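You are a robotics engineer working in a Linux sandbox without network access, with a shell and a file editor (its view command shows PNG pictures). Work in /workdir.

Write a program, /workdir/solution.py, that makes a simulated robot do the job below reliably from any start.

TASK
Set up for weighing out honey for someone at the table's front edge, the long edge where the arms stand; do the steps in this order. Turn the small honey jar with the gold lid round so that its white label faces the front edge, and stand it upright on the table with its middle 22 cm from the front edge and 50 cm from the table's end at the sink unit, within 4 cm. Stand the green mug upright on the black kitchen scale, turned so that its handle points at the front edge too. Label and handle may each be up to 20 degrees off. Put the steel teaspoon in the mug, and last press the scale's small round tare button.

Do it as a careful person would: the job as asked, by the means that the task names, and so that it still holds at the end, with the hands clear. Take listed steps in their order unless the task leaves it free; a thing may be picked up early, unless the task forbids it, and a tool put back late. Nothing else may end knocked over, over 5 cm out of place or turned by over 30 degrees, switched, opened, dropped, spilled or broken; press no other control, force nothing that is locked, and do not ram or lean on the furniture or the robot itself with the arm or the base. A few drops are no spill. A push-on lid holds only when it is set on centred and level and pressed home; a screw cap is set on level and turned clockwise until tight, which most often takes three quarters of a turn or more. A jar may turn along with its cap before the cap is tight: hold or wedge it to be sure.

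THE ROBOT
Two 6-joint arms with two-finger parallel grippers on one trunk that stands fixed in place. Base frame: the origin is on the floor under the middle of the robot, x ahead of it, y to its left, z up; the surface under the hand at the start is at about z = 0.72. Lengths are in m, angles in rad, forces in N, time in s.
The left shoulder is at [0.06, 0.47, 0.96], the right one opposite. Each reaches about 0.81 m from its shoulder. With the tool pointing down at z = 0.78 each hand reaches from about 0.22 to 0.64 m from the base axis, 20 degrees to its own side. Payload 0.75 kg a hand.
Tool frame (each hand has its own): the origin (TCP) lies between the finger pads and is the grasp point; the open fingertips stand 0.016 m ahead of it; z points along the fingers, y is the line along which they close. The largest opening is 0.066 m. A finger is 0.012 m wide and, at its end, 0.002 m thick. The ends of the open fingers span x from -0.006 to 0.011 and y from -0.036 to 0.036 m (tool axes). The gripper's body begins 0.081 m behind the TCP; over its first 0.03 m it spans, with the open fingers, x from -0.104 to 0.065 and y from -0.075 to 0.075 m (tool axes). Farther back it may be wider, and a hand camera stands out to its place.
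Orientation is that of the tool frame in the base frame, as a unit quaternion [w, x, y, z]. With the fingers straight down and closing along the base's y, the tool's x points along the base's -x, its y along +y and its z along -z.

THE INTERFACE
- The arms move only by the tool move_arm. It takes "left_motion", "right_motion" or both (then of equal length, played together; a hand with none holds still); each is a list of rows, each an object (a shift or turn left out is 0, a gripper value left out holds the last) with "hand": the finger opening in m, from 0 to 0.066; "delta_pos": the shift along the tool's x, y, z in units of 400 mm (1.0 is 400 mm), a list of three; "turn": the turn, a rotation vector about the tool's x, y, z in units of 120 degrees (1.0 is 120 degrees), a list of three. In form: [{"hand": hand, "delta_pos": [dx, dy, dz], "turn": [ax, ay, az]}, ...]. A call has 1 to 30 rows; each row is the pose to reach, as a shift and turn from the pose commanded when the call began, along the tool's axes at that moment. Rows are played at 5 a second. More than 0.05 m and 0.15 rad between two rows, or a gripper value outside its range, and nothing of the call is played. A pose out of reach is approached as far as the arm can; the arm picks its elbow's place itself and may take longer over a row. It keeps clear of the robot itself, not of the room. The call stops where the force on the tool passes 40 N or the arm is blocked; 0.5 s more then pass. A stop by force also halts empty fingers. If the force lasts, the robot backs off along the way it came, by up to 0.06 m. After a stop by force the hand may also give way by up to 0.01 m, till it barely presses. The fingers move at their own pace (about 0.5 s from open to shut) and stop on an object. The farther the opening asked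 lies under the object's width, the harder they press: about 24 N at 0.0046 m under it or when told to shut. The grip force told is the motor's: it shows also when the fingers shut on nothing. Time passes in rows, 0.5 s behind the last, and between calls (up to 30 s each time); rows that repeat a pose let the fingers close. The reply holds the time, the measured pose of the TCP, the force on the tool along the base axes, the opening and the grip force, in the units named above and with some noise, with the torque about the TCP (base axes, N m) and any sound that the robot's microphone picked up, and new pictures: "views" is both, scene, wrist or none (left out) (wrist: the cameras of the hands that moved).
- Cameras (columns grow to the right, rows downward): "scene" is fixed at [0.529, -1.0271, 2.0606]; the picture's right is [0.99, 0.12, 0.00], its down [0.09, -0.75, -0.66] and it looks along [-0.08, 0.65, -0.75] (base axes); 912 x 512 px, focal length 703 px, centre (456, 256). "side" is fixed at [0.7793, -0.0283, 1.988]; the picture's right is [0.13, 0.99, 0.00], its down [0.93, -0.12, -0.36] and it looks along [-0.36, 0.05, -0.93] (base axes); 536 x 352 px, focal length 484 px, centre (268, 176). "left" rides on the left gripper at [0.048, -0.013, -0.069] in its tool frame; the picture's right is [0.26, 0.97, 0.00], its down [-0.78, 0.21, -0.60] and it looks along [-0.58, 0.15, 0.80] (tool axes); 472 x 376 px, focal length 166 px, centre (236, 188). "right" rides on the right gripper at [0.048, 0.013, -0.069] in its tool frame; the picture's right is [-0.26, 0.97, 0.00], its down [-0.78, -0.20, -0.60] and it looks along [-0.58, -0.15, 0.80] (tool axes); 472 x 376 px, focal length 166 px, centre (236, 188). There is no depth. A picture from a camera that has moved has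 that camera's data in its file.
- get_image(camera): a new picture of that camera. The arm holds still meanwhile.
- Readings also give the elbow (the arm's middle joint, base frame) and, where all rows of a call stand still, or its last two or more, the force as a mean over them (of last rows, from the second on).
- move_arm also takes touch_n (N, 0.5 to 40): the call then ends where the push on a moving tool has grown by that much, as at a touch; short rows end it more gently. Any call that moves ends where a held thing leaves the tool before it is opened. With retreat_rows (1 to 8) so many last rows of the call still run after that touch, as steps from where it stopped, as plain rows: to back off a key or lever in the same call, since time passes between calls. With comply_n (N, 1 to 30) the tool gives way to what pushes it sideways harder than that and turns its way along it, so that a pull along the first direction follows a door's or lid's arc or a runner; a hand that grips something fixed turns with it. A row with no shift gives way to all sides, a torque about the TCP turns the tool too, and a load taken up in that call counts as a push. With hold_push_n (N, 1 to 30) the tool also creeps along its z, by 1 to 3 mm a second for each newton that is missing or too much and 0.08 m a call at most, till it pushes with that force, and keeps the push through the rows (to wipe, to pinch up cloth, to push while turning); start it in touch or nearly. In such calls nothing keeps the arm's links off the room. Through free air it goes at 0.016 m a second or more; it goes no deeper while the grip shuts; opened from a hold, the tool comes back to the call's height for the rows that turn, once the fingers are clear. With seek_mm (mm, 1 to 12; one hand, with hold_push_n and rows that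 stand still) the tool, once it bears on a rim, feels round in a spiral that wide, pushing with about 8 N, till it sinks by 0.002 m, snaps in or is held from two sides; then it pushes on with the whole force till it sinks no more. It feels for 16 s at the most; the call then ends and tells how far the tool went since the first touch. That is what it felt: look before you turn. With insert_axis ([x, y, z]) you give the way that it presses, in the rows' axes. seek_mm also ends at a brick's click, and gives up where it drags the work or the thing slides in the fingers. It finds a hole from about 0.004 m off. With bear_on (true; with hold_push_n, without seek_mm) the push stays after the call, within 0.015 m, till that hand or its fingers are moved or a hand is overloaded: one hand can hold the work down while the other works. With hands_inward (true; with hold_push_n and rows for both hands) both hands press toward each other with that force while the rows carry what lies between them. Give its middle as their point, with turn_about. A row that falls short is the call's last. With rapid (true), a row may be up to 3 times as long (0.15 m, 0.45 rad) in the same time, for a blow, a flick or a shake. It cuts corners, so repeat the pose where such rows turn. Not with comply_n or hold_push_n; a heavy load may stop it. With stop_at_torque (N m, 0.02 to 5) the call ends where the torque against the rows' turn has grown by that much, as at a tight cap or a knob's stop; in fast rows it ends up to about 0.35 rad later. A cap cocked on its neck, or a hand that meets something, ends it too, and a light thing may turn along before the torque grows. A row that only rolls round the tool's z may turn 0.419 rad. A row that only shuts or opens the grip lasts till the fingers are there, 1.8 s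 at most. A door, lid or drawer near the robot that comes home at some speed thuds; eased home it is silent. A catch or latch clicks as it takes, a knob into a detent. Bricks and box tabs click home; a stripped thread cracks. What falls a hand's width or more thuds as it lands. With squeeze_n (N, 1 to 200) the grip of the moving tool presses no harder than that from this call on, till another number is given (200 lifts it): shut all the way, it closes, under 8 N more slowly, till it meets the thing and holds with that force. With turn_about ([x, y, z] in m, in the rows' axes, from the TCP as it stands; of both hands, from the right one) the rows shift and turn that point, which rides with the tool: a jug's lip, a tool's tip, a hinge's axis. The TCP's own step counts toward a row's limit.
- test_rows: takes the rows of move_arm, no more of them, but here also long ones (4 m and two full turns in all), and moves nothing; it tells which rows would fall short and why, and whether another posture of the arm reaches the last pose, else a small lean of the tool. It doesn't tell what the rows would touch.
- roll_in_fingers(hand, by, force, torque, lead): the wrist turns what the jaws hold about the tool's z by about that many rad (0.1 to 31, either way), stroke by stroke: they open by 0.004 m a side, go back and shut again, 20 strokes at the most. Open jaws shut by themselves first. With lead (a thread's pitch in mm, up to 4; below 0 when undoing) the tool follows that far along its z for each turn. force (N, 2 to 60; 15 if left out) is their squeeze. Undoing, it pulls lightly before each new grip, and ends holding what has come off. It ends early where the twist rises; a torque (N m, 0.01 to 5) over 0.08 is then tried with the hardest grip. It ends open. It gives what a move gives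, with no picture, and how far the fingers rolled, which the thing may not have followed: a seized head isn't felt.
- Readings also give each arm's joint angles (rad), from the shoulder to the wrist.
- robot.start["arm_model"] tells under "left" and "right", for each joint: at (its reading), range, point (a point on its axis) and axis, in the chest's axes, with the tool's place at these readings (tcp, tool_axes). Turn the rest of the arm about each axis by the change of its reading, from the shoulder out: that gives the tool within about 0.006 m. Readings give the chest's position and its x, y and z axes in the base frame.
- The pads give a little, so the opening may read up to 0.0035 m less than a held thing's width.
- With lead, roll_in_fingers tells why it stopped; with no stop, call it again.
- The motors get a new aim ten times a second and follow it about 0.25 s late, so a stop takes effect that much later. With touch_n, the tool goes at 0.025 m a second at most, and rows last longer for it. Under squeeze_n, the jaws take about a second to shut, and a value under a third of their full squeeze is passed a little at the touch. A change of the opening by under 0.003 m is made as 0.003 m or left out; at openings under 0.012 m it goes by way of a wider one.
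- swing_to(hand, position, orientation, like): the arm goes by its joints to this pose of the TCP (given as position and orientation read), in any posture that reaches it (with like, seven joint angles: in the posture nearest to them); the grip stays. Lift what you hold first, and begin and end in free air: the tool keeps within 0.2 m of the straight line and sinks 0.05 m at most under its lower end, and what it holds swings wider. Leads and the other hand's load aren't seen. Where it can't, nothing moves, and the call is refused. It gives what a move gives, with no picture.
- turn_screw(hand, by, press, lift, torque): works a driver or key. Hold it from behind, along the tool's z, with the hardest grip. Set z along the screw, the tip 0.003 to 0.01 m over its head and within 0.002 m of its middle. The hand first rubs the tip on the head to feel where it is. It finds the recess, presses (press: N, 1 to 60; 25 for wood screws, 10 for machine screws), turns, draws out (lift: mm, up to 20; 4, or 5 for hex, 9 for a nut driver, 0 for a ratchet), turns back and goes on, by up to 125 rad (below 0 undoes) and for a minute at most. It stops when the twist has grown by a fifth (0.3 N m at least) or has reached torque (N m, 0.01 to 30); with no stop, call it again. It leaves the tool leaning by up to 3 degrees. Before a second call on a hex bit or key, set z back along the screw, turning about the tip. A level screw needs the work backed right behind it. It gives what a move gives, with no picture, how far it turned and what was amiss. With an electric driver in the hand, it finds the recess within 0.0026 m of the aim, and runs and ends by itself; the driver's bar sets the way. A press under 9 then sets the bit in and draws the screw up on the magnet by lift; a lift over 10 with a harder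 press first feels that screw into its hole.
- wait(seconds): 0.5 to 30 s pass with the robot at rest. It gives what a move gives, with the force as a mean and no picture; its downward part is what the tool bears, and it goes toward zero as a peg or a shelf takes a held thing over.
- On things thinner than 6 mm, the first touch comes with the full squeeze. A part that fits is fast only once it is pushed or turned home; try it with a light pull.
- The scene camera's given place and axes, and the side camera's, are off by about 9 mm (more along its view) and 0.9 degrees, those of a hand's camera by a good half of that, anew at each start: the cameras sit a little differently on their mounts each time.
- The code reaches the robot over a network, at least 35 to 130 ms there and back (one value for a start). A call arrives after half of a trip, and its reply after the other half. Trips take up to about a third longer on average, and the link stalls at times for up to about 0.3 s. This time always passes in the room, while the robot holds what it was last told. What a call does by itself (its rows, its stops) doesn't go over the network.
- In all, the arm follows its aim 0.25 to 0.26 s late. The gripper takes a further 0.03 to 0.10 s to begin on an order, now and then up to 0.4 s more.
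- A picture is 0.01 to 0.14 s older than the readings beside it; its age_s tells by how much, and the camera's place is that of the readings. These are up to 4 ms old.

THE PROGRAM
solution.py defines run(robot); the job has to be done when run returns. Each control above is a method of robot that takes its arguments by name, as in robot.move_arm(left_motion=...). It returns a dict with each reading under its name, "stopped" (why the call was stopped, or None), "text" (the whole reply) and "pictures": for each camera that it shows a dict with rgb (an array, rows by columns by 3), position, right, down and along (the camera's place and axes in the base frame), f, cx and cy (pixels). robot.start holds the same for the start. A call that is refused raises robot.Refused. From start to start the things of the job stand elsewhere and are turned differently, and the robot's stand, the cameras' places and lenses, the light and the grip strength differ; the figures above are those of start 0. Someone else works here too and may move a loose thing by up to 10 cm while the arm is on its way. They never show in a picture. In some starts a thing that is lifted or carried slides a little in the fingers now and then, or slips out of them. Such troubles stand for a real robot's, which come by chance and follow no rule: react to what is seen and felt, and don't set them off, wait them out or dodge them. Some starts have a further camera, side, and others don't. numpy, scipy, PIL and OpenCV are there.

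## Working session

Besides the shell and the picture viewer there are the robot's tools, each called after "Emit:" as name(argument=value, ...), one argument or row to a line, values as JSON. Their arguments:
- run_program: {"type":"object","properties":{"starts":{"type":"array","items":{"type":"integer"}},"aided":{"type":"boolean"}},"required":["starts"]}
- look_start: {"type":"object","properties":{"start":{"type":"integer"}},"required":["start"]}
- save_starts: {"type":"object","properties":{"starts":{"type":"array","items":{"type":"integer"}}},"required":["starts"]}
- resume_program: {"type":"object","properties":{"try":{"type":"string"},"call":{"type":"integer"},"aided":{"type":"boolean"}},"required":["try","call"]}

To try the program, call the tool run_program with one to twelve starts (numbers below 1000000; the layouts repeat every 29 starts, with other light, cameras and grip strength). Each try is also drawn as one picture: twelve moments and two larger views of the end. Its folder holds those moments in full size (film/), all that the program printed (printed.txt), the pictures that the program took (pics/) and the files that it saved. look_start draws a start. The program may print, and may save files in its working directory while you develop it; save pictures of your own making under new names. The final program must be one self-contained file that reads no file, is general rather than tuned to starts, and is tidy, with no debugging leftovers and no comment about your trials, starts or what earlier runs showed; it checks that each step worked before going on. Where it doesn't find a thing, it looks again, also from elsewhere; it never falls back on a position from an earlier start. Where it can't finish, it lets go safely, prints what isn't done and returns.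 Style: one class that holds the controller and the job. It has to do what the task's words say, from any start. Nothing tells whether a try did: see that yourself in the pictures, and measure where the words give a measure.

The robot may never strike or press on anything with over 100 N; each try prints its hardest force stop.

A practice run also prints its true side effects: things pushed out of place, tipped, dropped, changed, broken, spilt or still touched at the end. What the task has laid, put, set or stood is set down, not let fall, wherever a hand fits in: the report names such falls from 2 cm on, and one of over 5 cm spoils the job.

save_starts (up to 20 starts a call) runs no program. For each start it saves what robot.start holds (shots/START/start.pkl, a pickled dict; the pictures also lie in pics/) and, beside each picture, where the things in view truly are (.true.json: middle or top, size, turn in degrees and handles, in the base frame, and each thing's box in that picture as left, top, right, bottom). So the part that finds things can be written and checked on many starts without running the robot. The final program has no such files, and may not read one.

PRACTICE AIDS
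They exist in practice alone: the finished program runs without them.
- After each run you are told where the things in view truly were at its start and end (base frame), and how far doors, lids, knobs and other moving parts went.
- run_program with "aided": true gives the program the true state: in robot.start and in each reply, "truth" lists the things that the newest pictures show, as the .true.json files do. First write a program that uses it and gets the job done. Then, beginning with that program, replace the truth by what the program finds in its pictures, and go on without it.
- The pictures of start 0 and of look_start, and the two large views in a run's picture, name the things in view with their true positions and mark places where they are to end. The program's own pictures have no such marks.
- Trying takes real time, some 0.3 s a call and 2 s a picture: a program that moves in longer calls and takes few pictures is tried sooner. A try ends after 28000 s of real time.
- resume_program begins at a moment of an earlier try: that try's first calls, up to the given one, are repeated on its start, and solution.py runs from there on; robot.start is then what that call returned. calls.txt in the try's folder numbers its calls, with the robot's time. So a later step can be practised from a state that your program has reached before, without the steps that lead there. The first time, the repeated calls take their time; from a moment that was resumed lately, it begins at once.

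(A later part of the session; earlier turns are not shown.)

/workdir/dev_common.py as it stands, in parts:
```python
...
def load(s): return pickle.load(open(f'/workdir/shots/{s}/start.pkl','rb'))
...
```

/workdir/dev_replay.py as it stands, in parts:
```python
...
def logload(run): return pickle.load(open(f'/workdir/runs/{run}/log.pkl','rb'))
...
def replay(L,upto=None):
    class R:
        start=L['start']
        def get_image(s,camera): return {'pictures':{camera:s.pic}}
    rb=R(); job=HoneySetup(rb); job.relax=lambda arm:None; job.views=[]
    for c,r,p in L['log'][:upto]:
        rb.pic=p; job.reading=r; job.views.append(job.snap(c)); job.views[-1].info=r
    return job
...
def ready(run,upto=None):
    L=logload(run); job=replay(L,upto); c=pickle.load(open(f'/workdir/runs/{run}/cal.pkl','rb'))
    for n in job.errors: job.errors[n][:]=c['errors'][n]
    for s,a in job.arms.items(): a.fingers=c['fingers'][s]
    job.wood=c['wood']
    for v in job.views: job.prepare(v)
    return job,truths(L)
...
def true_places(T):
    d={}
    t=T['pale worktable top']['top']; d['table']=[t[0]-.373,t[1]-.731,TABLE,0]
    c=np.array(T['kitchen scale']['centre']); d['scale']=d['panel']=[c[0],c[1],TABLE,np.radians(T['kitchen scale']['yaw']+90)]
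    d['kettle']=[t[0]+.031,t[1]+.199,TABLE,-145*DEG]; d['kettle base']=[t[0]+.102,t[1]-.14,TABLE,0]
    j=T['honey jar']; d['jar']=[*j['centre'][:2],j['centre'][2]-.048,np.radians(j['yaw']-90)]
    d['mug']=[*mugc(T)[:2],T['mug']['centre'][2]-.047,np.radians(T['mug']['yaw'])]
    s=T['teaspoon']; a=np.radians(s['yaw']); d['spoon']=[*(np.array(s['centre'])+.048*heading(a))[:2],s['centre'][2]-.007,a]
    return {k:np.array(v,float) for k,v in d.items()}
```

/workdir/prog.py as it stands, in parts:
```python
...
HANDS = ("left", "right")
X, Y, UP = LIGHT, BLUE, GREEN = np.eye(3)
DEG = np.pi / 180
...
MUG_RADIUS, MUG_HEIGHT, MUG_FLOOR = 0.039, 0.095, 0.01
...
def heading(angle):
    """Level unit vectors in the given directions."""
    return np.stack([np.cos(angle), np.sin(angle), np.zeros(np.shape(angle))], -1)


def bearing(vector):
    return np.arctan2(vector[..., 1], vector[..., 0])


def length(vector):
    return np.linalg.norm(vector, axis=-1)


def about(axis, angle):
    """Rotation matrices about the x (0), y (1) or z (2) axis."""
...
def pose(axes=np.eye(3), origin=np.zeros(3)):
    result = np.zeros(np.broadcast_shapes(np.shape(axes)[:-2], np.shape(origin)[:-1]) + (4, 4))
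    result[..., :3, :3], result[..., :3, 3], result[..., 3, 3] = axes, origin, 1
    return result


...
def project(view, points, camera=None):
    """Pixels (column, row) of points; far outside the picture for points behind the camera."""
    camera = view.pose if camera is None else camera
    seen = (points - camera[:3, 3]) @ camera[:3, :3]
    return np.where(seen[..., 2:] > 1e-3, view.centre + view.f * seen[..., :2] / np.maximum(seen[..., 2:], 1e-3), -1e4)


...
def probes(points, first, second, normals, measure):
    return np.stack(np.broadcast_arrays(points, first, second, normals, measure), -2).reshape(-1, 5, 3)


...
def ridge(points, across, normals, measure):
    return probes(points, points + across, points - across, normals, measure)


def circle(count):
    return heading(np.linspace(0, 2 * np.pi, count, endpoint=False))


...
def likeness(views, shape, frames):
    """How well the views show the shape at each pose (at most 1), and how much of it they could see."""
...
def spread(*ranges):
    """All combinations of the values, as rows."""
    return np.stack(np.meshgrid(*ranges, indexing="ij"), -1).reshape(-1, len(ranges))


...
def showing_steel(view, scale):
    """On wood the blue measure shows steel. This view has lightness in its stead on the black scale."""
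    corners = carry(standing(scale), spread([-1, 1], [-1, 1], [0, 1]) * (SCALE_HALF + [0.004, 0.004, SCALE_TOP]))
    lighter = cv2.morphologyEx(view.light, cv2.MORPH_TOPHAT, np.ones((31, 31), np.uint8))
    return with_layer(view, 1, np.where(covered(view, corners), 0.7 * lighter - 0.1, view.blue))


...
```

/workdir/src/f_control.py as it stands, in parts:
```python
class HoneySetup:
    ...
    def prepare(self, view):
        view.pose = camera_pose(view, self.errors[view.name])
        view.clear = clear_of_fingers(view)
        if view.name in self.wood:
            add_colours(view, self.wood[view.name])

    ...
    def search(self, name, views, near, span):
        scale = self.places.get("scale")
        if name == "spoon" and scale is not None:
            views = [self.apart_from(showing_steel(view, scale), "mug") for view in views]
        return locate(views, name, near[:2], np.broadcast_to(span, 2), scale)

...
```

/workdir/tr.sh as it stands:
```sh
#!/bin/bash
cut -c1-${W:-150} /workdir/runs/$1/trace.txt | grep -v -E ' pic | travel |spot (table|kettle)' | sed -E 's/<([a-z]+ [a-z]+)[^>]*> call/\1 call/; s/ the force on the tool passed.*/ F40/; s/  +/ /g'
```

View /workdir/v/a.png

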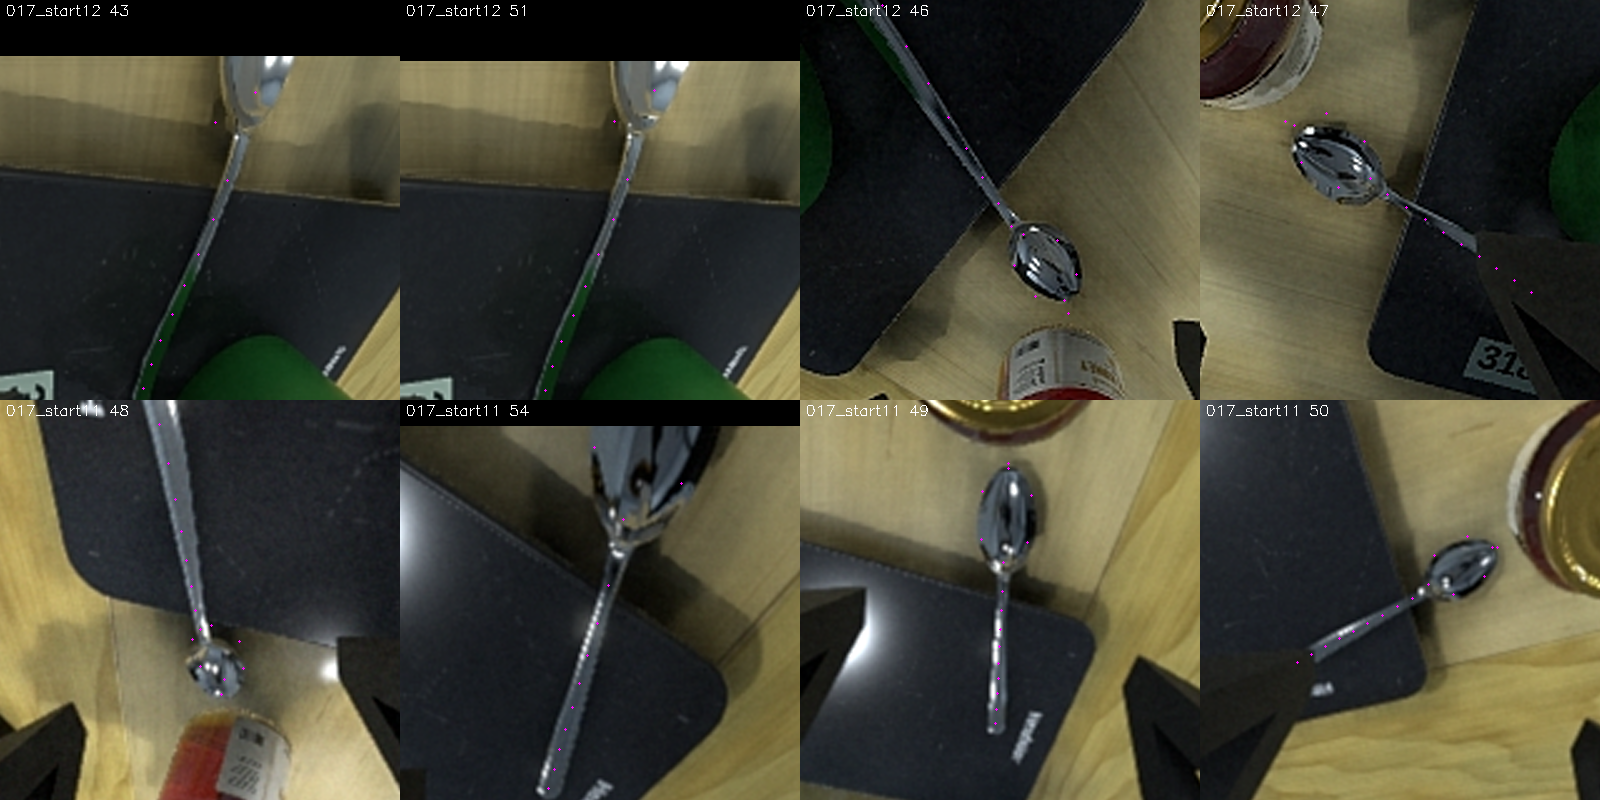

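```bash
cd /workdir && for r in 017_start0 017_start4; do echo == $r; awk '/DEV DROP/{f=1} f' runs/$r/trace.txt | grep -E 'DEV|SOUND|STOP|spot|plan|lower|search|TROUBLE in (make|glance)|survey|set_opening.* 0.0 ' | sed -E 's/<([a-z]+ [a-z]+)[^>]*> call/\1 call/; s/  +/ /g' | cut -c1-120 | head -48; done; python3 pz.py 017_start0:find,-14,-10 017_start4:take,1,3 017_start4:find,-2,99
```

```text
== 017_start0
 312.7 DEV DROP at [ 352.3 62.6 1092.8]
 312.7 SOUND heard: thud
 319.4 TROUBLE in make dev drop
 349.4 spot mug -> [414.7 -49.8 738. 176. ] score 0.70 seen 1.31 doubt 6
 387.4 spot spoon -> [313.6 78.2 720. 98.5] score 0.79 seen 1.68 doubt 0
 387.4 plan spoon False -> <spoon left tilt 0 yaw 180 end [414.9 -50.5 766.1 105. ] merit 1.19>
 433.2 search spoon 0.03 -> [316.4 87.7 720. 97.4] score 0.77 seen 0.53 doubt 0
 441.4 lower left 0.012 0.002 False tips [327.7 4. 739.7] F [-8.8, 14.7, 12.5] calls 6
 444.1 set_opening left 0.0 w 6.8 f 23.7
 450.3 DEV DROP at [330.8 -55.5 978.1]
 457.0 TROUBLE in make dev drop
 497.5 spot mug -> [413.8 -49.7 738. 175. ] score 0.70 seen 1.33 doubt 5
 506.6 spot spoon -> [313.1 -38.4 738. 93.6] score 0.49 seen 1.74 doubt 0
 506.6 plan spoon False -> <spoon right tilt -15 yaw 180 end [412.3 -44.3 768.5 -75. ] merit 1.69>
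 521.5 search spoon 0.03 -> [319.4 -30.5 738. 87.7] score 0.87 seen 0.53 doubt 0
 530.4 lower right 0.012 0.002 False tips [ 317. -115.1 739.6] F [-4.7, -6.1, 11.4] calls 6
 533.3 set_opening right 0.0 w 6.8 f 24.3
 583.1 spot mug -> [413.7 -50.1 738. 176. ] score 0.72 seen 1.33 doubt 6
 590.3 spot spoon -> [311.5 -69.2 738.1 -46.1] score 0.59 seen 0.58 doubt 0
 590.3 plan spoon False -> <spoon right tilt 0 yaw -0 end [ 297.8 -201.9 720. -180. ] merit 1.08>
 604.6 search spoon 0.03 -> [ 304.1 -58.2 738. -105.3] score 0.30 seen 1.00 doubt 0
 610.5 TROUBLE in make the spoon is not where it was
 627.7 spot mug -> [414.3 -50.5 738. 177. ] score 0.69 seen 1.30 doubt 5
 639.7 spot spoon -> None
 644.2 spot spoon -> None
 648.9 spot spoon -> None
 648.9 survey call 332
 755.9 spot spoon -> None
 772.0 spot spoon -> None
 776.6 spot spoon -> None
 781.2 spot spoon -> None
 781.2 plan mug True -> <mug right tilt 0 yaw -30 end [ 408. -261.6 720. 150. ] merit 1.81>
 799.8 search mug 0.03 -> [414.2 -50.7 738. 176. ] score 0.55 seen 0.59 doubt 8
 809.7 set_opening right 0.0 w 4.3 f 24.4
 824.6 lower right 0.02 0.004 False tips [ 378. -279.8 790.8] F [-1.0, -0.5, 16.7] calls 11
 837.4 spot mug -> [ 408.6 -260.4 720. 149. ] score 0.44 seen 1.31 doubt 5
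 847.2 spot spoon -> [307.6 -40.9 738. 92.3] score 0.44 seen 1.89 doubt 0
 847.2 plan spoon True -> <spoon left tilt 28 yaw 180 end [351.7 338.2 720. 60. ] merit 1.71>
 874.4 search spoon 0.03 -> [307.2 -56.6 738.4 89.1] score 0.40 seen 1.00 doubt 0
 883.7 lower left 0.012 0.002 False tips [308.9 -83.5 741.5] F [-9.5, 16.8, 10.3] calls 6
 886.6 set_opening left 0.0 w 0.0 f 17.0
 889.6 TROUBLE in make the spoon is not in the grip
 906.1 spot spoon -> [308.3 -39.5 738. 89.5] score 0.54 seen 1.79 doubt 0
 906.1 plan spoon True -> <spoon left tilt -15 yaw -0 end [ 351.8 278.2 720. -150. ] merit 1.61>
 926.4 search spoon 0.03 -> [308.5 -41.2 738. 89.6] score 0.51 seen 0.95 doubt 0
 936.1 lower left 0.012 0.002 False tips [308. -83.9 741.1] F [-8.0, 14.8, 7.9] calls 6
 938.9 set_opening left 0.0 w 0.0 f 18.7
 942.0 TROUBLE in make the spoon is not in the grip
== 017_start4
 302.3 DEV DROP at [ 422. 10.4 1029.8]
 302.3 SOUND heard: thud
 309.3 TROUBLE in make dev drop
 382.8 spot mug -> [417.8 -50.4 738. 179. ] score 0.68 seen 1.31 doubt 7
 415.2 spot spoon -> [435.2 65.3 720. 107.6] score 0.78 seen 1.23 doubt 0
 415.2 plan spoon False -> None
 415.2 plan spoon True -> None
 415.2 plan mug True -> <mug right tilt 0 yaw -0 end [ 411.2 -261.8 720. 30. ] merit 1.81>
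 433.5 search mug 0.03 -> [417.4 -50.2 738. 177. ] score 0.47 seen 0.61 doubt 7
 441.7 set_opening right 0.0 w 3.8 f 32.9
 461.4 lower right 0.02 0.004 False tips [ 393.6 -231.2 789.8] F [2.1, 2.1, 14.7] calls 10
 474.4 spot mug -> [ 410.5 -263.8 720. 30. ] score 0.45 seen 1.29 doubt 4
 474.4 plan spoon True -> <spoon right tilt -26 yaw -170 end [ 301.2 -260.9 720. -60. ] merit 1.18>
 486.6 search spoon 0.03 -> [433.3 66.8 720. 107.7] score 0.85 seen 1.00 doubt 0
 496.4 lower right 0.012 0.002 False tips [446.8 30.2 744.4] F [-16.8, -18.6, 10.4] calls 2
 502.1 TROUBLE in make the fingers don't get to the spoon
 533.4 spot spoon -> [436.1 66.6 720. 106.2] score 0.85 seen 2.00 doubt 0
 533.4 plan spoon True -> None
 533.4 plan jar True -> <jar left tilt 12 yaw -180 end [415.6 278.1 720. 30. ] merit 2.35>
 555.7 search jar 0.03 -> [ 427.5 131.5 720. -161.2] score 0.38 seen 0.31 doubt 179
 561.6 set_opening left 0.0 w 58.4 f 32.8
 580.5 lower left 0.02 0.004 False tips [415.4 279. 805.4] F [1.9, 0.1, 10.1] calls 10
 599.4 spot jar -> [413.1 276.9 720. 21. ] score 0.70 seen 0.82 doubt 3
 599.4 plan spoon True -> <spoon left tilt -15 yaw -0 end [306.5 399. 720. -90. ] merit 1.48>
 619.2 search spoon 0.03 -> [433. 64.9 720. 108.4] score 0.77 seen 1.00 doubt 0
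 628.1 lower left 0.012 0.002 False tips [461.1 -15.1 739.7] F [-5.9, 6.3, 7.2] calls 5
 631.0 set_opening left 0.0 w 7.0 f 32.8
 653.1 lower left 0.02 0.002 False tips [313.5 484.7 719.9] F [-7.6, -2.0, 22.3] calls 10
 667.7 spot spoon -> [312.2 397.3 720. -91. ] score 0.85 seen 1.89 doubt 0
 667.7 plan jar False -> <jar left tilt 12 yaw 45 end [424.3 128.1 720. 179.5] merit 2.00>
 678.5 search jar 0.03 -> [ 416.6 277.5 720. -161.2] score 0.56 seen 0.32 doubt 179
 684.6 set_opening left 0.0 w 57.4 f 32.4
 705.9 lower left 0.02 0.004 False tips [425.2 128.5 805.3] F [-5.4, 5.4, 6.7] calls 11
 722.3 spot jar -> [ 425.7 126.4 720. -174. ] score 0.60 seen 0.82 doubt 6
 722.3 plan mug False -> <mug right tilt 0 yaw 30 end [415.7 -51.6 738. 179.5] merit 2.00>
 740.5 search mug 0.03 -> [ 430.8 -245.7 720. -115. ] score 0.04 seen 0.55 doubt 7
 746.4 TROUBLE in make the mug is not where it was
 753.8 spot mug -> [ 439.1 -312.4 720. 36. ] score 0.60 seen 1.23 doubt 4
 753.8 plan mug False -> <mug right tilt 0 yaw -30 end [415.7 -51.6 738. 179.5] merit 1.98>
 758.8 search mug 0.03 -> [ 439.2 -312.4 720. 35. ] score 0.52 seen 0.60 doubt 5
 765.2 set_opening right 0.0 w 3.8 f 33.1
 786.4 lower right 0.02 0.004 False tips [397.6 -82.1 808.2] F [6.1, 5.4, 13.2] calls 11
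 814.4 spot mug -> [414.9 -50.4 738. 177. ] score 0.65 seen 1.34 doubt 7
 814.4 plan spoon False -> <spoon left tilt -28 yaw 180 end [414.9 -56.1 768.5 90. ] merit 1.79>
 845.7 search spoon 0.03 -> [315.5 397.3 720. -89.3] score 0.67 seen 0.79 doubt 0
 856.2 lower left 0.012 0.002 False tips [318.2 485.8 721.4] F [-8.9, -1.2, 23.3] calls 7
 859.1 set_opening left 0.0 w 7.7 f 32.8
 875.2 DEV DROP at [ 452.3 79.7 1036. ]
017_start0 90 [0.412, -0.029, 0.81] -79.0 [311.487 -69.174 738.08  -46.132]
017_start0 91 [0.412, -0.029, 0.81] -79.0 [311.487 -69.174 738.08  -46.132]
017_start0 92 [0.412, -0.029, 0.81] -79.0 [311.487 -69.174 738.08  -46.132]
017_start0 93 [0.412, -0.029, 0.81] -79.0 [311.487 -69.174 738.08  -46.132]
017_start4 48 [0.45, 0.024, 0.737] 108.0 [435.233  65.338 720.    107.609]
017_start4 60 [0.45, 0.024, 0.737] 108.0 [436.073  66.617 720.    106.192]
017_start4 90 [0.495, 0.038, 0.728] 153.0 [417.74   72.994 720.    -89.318]
017_start4 91 [0.495, 0.038, 0.728] 153.0 [417.74   72.994 720.    -89.318]
```

View /workdir/v/a.png

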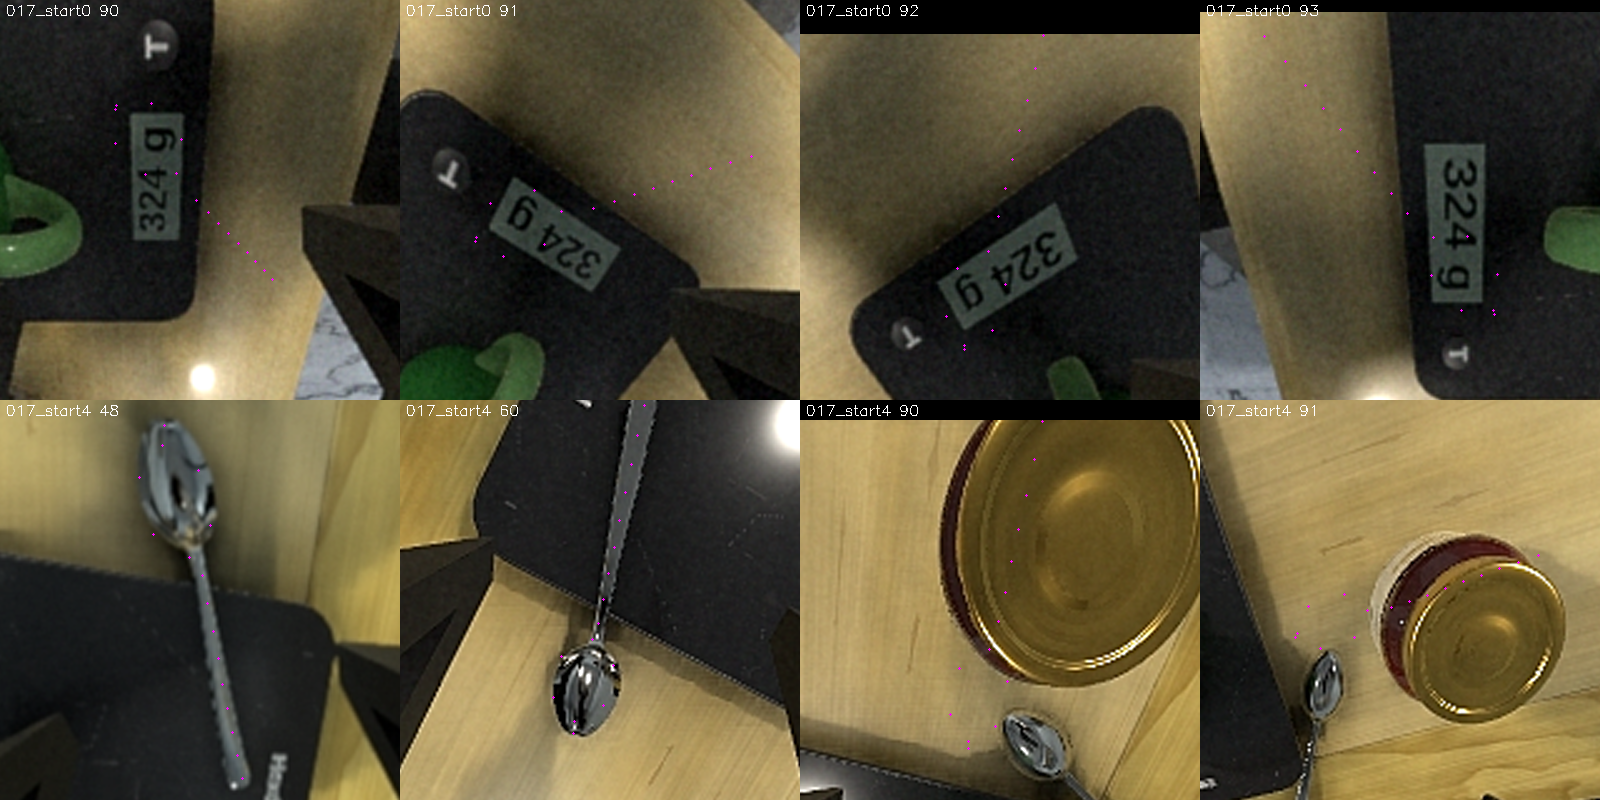

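```bash
cd /workdir && cat > t36.py <<'E'
# collect pairs of close views of the mug with and without the spoon in it
from dev_replay import *
data=[]
for run in sorted(os.path.basename(os.path.dirname(p)) for p in glob.glob('runs/01[0-9]*/cal.pkl')):
    L=logload(run); groups=[]; last=None
    for i,(c,r,p) in enumerate(L['log']):
        st=r.get('stack') or ['']
        if st[-1].startswith('find mug') and c in HANDS and r['places']['mug'][2]>.73:
            if last!=i-1 or len(groups[-1])==2: groups.append([])
            groups[-1].append(i); last=i
    c=pickle.load(open(f'runs/{run}/cal.pkl','rb'))
    for g in groups[:7]:
        if len(g)<2: continue
        job=replay(dict(start=L['start'],log=[L['log'][i] for i in g]))
        for n in job.errors: job.errors[n][:]=c['errors'][n]
        for s,a in job.arms.items(): a.fingers=c['fingers'][s]
        job.wood=c['wood']
        for v in job.views: job.prepare(v)
        job.places=job.views[0].info['places']; f=job.search('mug',job.views,job.places['mug'],.13)
        T={t['name']:t for v in job.views for t in v.info.get('truth',[])}; sp=T.get('teaspoon'); inside=bool(sp and sp['centre'][2]>.79 and run!='015_start12')
        vs=[Record(f=v.f,centre=v.centre,pose=v.pose,layers=np.float16(v.layers),rgb=np.uint8(v.rgb)) for v in job.views]
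        data.append((run,g,inside,f.place,vs,sp))
pickle.dump(data,open('inmug.pkl','wb')); print(len(data),sum(d[2] for d in data))
E
python3 t36.py; cat > t37.py <<'E'
from dev_replay import *
data=pickle.load(open('inmug.pkl','rb')); ims=[]
def score(views,mug):
    rim = np.array([0.0355, 0.0365, 0.0375])[:, None, None] * heading(np.array([0, 0.27, -0.27])) + MUG_HEIGHT * UP
    handle = np.linspace([0.042, 0, 0.105], [0.051, 0, 0.125], 4)
    shape = np.vstack([probes(rim[:, 0], rim[:, 1], rim[:, 2], UP, -3 * LIGHT),
                       ridge(handle, 0.009 * Y, UP, LIGHT + 2 * BLUE - GREEN)])
    return likeness(views, shape, pose(about(2, bearing(circle(180))), mug[:3]))[0].max()
R=[]
for run,g,inside,pl,vs,sp in data:
    for v in vs: v.layers=np.float32(v.layers)
    s=score(vs,pl); R.append((inside,s,run,g[0]))
    if inside and len(ims)<32:
        for v in vs:
            x,y=np.int32(project(v,pl[:3]+.09*UP)); im=cv2.resize(cv2.copyMakeBorder(np.uint8(np.clip(v.rgb*1.3,0,255)),70,70,70,70,0)[y:y+140,x:x+140],(220,220)); cv2.putText(im,'%s %.2f'%(run[1:],s),(2,12),0,.4,(255,255,0)); ims.append(im)
print('in',sorted(round(r[1],2) for r in R if r[0])); print('out',sorted(round(r[1],2) for r in R if not r[0]))
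while len(ims)%8: ims.append(ims[0]*0)
cv2.imwrite('v/a.png',np.vstack([np.hstack(ims[i:i+8]) for i in range(0,len(ims),8)])[...,::-1])
E
python3 t37.py
```

```text
56 13
in [np.float64(0.02), np.float64(0.22), np.float64(0.29), np.float64(0.33), np.float64(0.34), np.float64(0.37), np.float64(0.5), np.float64(0.55), np.float64(0.56), np.float64(0.59), np.float64(0.6), np.float64(0.64), np.float64(0.66)]
out [np.float64(-0.01), np.float64(-0.0), np.float64(0.0), np.float64(0.0), np.float64(0.0), np.float64(0.01), np.float64(0.01), np.float64(0.01), np.float64(0.01), np.float64(0.02), np.float64(0.02), np.float64(0.02), np.float64(0.02), np.float64(0.03), np.float64(0.03), np.float64(0.03), np.float64(0.03), np.float64(0.03), np.float64(0.04), np.float64(0.04), np.float64(0.04), np.float64(0.04), np.float64(0.04), np.float64(0.05), np.float64(0.05), np.float64(0.05), np.float64(0.05), np.float64(0.05), np.float64(0.06), np.float64(0.06), np.float64(0.06), np.float64(0.07), np.float64(0.07), np.float64(0.07), np.float64(0.07), np.float64(0.08), np.float64(0.09), np.float64(0.09), np.float64(0.09), np.float64(0.1), np.float64(0.11), np.float64(0.12), np.float64(0.14)]
```

View /workdir/v/a.png

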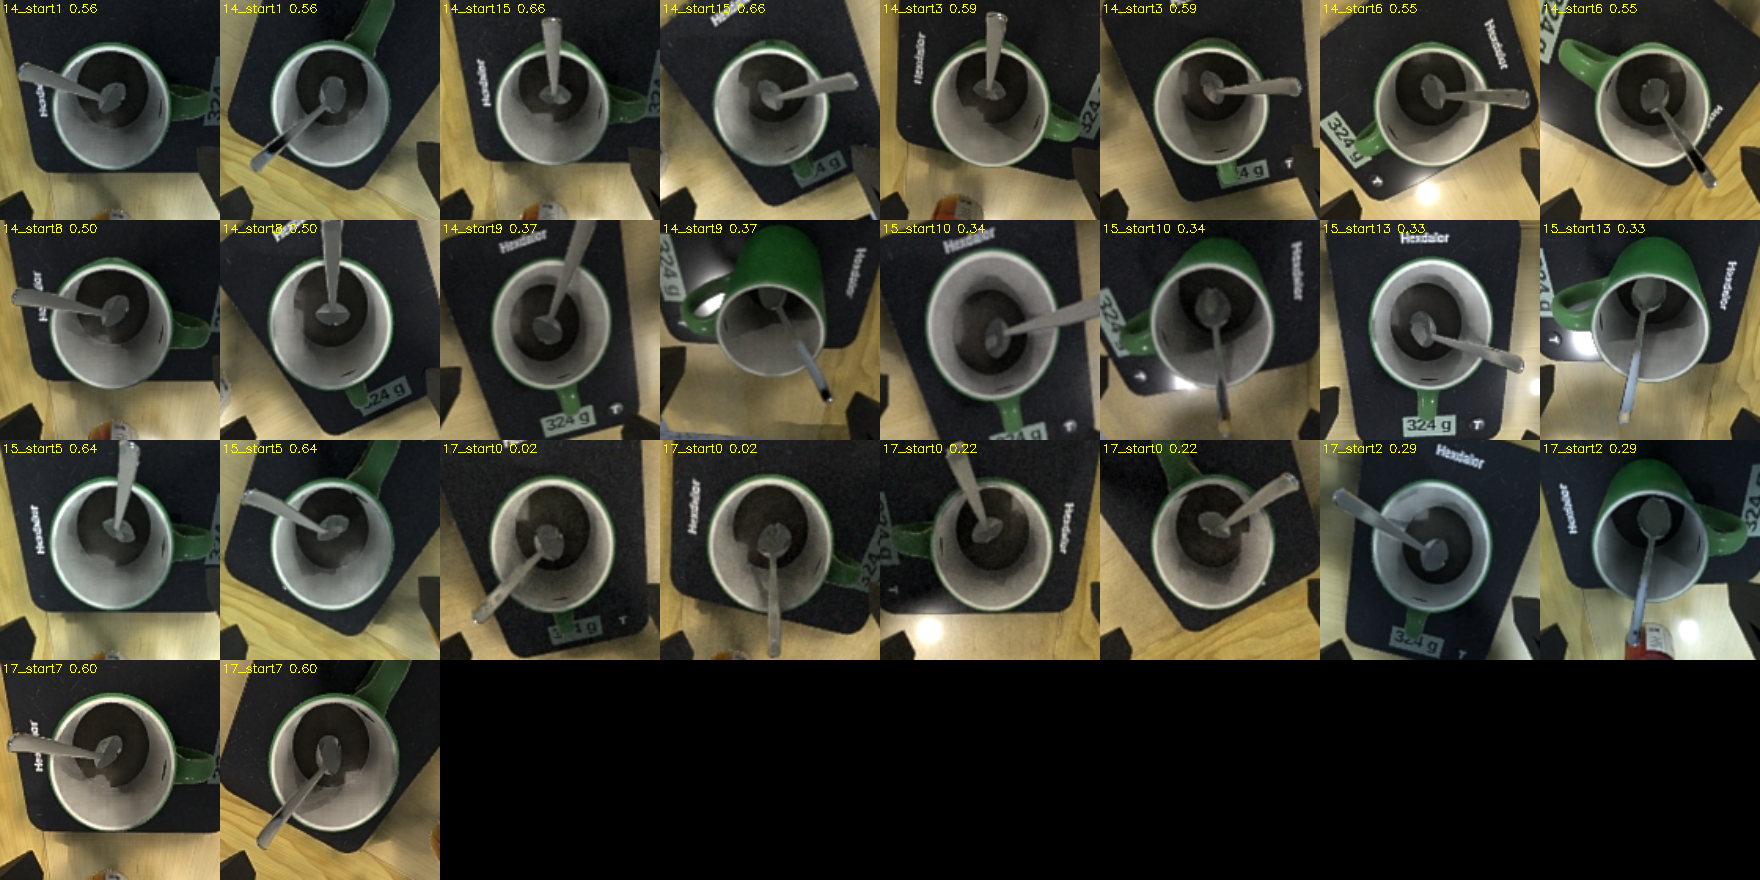

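```bash
cd /workdir && cat > t38.py <<'E'
from dev_replay import *
data=pickle.load(open('inmug.pkl','rb')); ims=[]
def frames_for(mug):
    yaw,back,side=spread(np.arange(-180,180,3)*DEG,[-.02,-.008,.004],[-.012,0,.012]).T
    rim=0.0335*heading(yaw)+MUG_HEIGHT*UP; tip=back[:,None]*heading(yaw)+side[:,None]*heading(yaw+np.pi/2)+MUG_FLOOR*UP
    d=rim-tip
    return pose(about(2,bearing(d))@about(1,-np.arcsin(d[:,2]/length(d))),mug[:3]+tip)
def parts(views,mug,scale):
    F=frames_for(mug)
    st=[showing_steel(v,scale) for v in views]
    outer=ridge(np.linspace(.104,.128,6)[:,None]*X,.009*Y,UP,3*BLUE-3*GREEN)
    inner=ridge(np.linspace(.02,.05,6)[:,None]*X,np.linspace(.016,.007,6)[:,None]*Y,UP,3*LIGHT)
    def L(vs,sh):
        sh=sh.copy(); sh[:,3]=[.85,0,.5]
        return likeness(vs,sh,F)[0]
    return L(st,outer),L(views,inner)
R=[]
for run,g,inside,pl,vs,sp in data:
    for v in vs: v.layers=np.float32(v.layers); v.light,v.blue,v.green,v.clear=np.moveaxis(v.layers,-1,0).copy()
    L=logload(run) if not R or R[-1][1]!=run else L
    o,i=parts(vs,pl,L['log'][g[0]][1]['places']['scale']); R.append((inside,run,o.max(),i.max(),((o+i)/2).max(),np.minimum(o,i).max()))
for k,n in ((2,'outer'),(3,'inner'),(4,'mean'),(5,'min')):
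    print(n,'in',np.sort([r[k] for r in R if r[0]]).round(2),'out',np.sort([r[k] for r in R if not r[0]])[-8:].round(2))
E
python3 t38.py
```

```text
outer in [0.45 0.45 0.48 0.53 0.57 0.61 0.67 0.69 0.77 0.9  0.93 0.94 0.96] out [0.4  0.4  0.41 0.43 0.43 0.49 0.52 0.61]
inner in [0.53 0.81 0.86 0.88 0.88 0.9  0.91 0.93 0.94 0.95 0.96 0.96 0.96] out [0.36 0.37 0.39 0.4  0.42 0.43 0.44 0.66]
mean in [0.47 0.49 0.5  0.5  0.52 0.68 0.69 0.73 0.78 0.83 0.87 0.95 0.95] out [0.21 0.21 0.23 0.23 0.23 0.24 0.25 0.25]
min in [0.24 0.41 0.44 0.45 0.46 0.47 0.47 0.55 0.69 0.75 0.84 0.94 0.94] out [0.13 0.13 0.14 0.14 0.15 0.15 0.15 0.19]
```

```bash
cd /workdir && cat > t38.py <<'E'
from dev_replay import *
data=pickle.load(open('inmug.pkl','rb')); ims=[]
def frames_for(mug,backs,sides,r):
    yaw,back,side=spread(np.arange(-180,180,3)*DEG,backs,sides).T
    rim=r*heading(yaw)+MUG_HEIGHT*UP; tip=back[:,None]*heading(yaw)+side[:,None]*heading(yaw+np.pi/2)+MUG_FLOOR*UP
    d=rim-tip
    return pose(about(2,bearing(d))@about(1,-np.arcsin(d[:,2]/length(d))),mug[:3]+tip)
def parts(views,mug,scale,backs,sides,r,so,wo,si,wi):
    F=frames_for(mug,backs,sides,r)
    st=[showing_steel(v,scale) for v in views]
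    outer=ridge(np.linspace(*so,6)[:,None]*X,wo*Y,UP,3*BLUE-3*GREEN)
    inner=ridge(np.linspace(*si,6)[:,None]*X,np.linspace(*wi,6)[:,None]*Y,UP,3*LIGHT)
    def L(vs,sh):
        sh=sh.copy(); sh[:,3]=[.85,0,.5]
        return likeness(vs,sh,F)[0].reshape(120,-1)
    return L(st,outer),L(views,inner)
sc={}
for run,g,inside,pl,vs,sp in data:
    for v in vs: v.layers=np.float32(v.layers); v.light,v.blue,v.green,v.clear=np.moveaxis(v.layers,-1,0).copy()
    if run not in sc: sc[run]=logload(run)['log'][g[0]][1]['places']['scale']
base=dict(backs=[-.02,-.008,.004],sides=[-.012,0,.012],r=.0335,so=(.104,.128),wo=.009,si=(.02,.05),wi=(.016,.007))
for ch in ({},dict(backs=[-.02,-.01,0,.01,.02]),dict(backs=[-.02,-.01,0,.01,.02],sides=[-.02,-.01,0,.01,.02]),dict(backs=[-.02,-.01,0,.01,.02],r=.031),dict(backs=[-.02,-.01,0,.01,.02],so=(.11,.13),wo=.011),dict(backs=[-.02,-.01,0,.01,.02],so=(.11,.13),r=.031)):
    R=[]
    for run,g,inside,pl,vs,sp in data:
        o,i=parts(vs,pl,sc[run],**{**base,**ch}); R.append((inside,run,o.max(),((o+i)/2).max(),(o.max(1)+i.max(1)).max()/2))
    print(ch)
    for k,n in ((2,'outer'),(3,'mean'),(4,'peryaw')):
        print('  ',n,'in',np.sort([r[k] for r in R if r[0]])[:7].round(2),'out',np.sort([r[k] for r in R if not r[0]])[-5:].round(2))
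E
python3 t38.py
```

```text
{}
   outer in [0.45 0.45 0.48 0.53 0.57 0.61 0.67] out [0.43 0.43 0.49 0.52 0.61]
   mean in [0.47 0.49 0.5  0.5  0.52 0.68 0.69] out [0.23 0.23 0.24 0.25 0.25]
   peryaw in [0.48 0.5  0.51 0.63 0.67 0.69 0.74] out [0.29 0.3  0.32 0.32 0.37]
{'backs': [-0.02, -0.01, 0, 0.01, 0.02]}
   outer in [0.44 0.47 0.55 0.56 0.58 0.64 0.65] out [0.49 0.51 0.51 0.61 0.84]
   mean in [0.42 0.45 0.49 0.55 0.65 0.69 0.69] out [0.28 0.29 0.29 0.29 0.37]
   peryaw in [0.49 0.5  0.53 0.68 0.69 0.71 0.75] out [0.35 0.35 0.36 0.37 0.47]
{'backs': [-0.02, -0.01, 0, 0.01, 0.02], 'sides': [-0.02, -0.01, 0, 0.01, 0.02]}
   outer in [0.41 0.47 0.55 0.56 0.58 0.64 0.65] out [0.51 0.51 0.55 0.64 0.92]
   mean in [0.42 0.45 0.49 0.65 0.69 0.69 0.71] out [0.29 0.29 0.32 0.37 0.42]
   peryaw in [0.49 0.62 0.62 0.7  0.71 0.75 0.75] out [0.34 0.37 0.38 0.42 0.51]
{'backs': [-0.02, -0.01, 0, 0.01, 0.02], 'r': 0.031}
   outer in [0.53 0.59 0.59 0.67 0.67 0.75 0.76] out [0.84 0.87 0.87 0.88 0.89]
   mean in [0.38 0.44 0.45 0.46 0.54 0.62 0.74] out [0.21 0.22 0.24 0.24 0.27]
   peryaw in [0.45 0.63 0.66 0.74 0.74 0.76 0.76] out [0.49 0.49 0.51 0.51 0.53]
{'backs': [-0.02, -0.01, 0, 0.01, 0.02], 'so': (0.11, 0.13), 'wo': 0.011}
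   outer in [0.55 0.59 0.61 0.67 0.7  0.74 0.74] out [0.68 0.7  0.72 0.74 0.87]
   mean in [0.45 0.49 0.49 0.5  0.57 0.7  0.7 ] out [0.33 0.34 0.34 0.39 0.43]
   peryaw in [0.54 0.62 0.64 0.65 0.68 0.73 0.78] out [0.4  0.41 0.43 0.49 0.5 ]
{'backs': [-0.02, -0.01, 0, 0.01, 0.02], 'so': (0.11, 0.13), 'r': 0.031}
   outer in [0.63 0.66 0.69 0.78 0.78 0.81 0.84] out [0.85 0.88 0.89 0.89 0.91]
   mean in [0.39 0.44 0.5  0.55 0.57 0.69 0.69] out [0.24 0.27 0.27 0.29 0.31]
   peryaw in [0.5  0.66 0.69 0.72 0.73 0.76 0.78] out [0.49 0.5  0.52 0.54 0.56]
```

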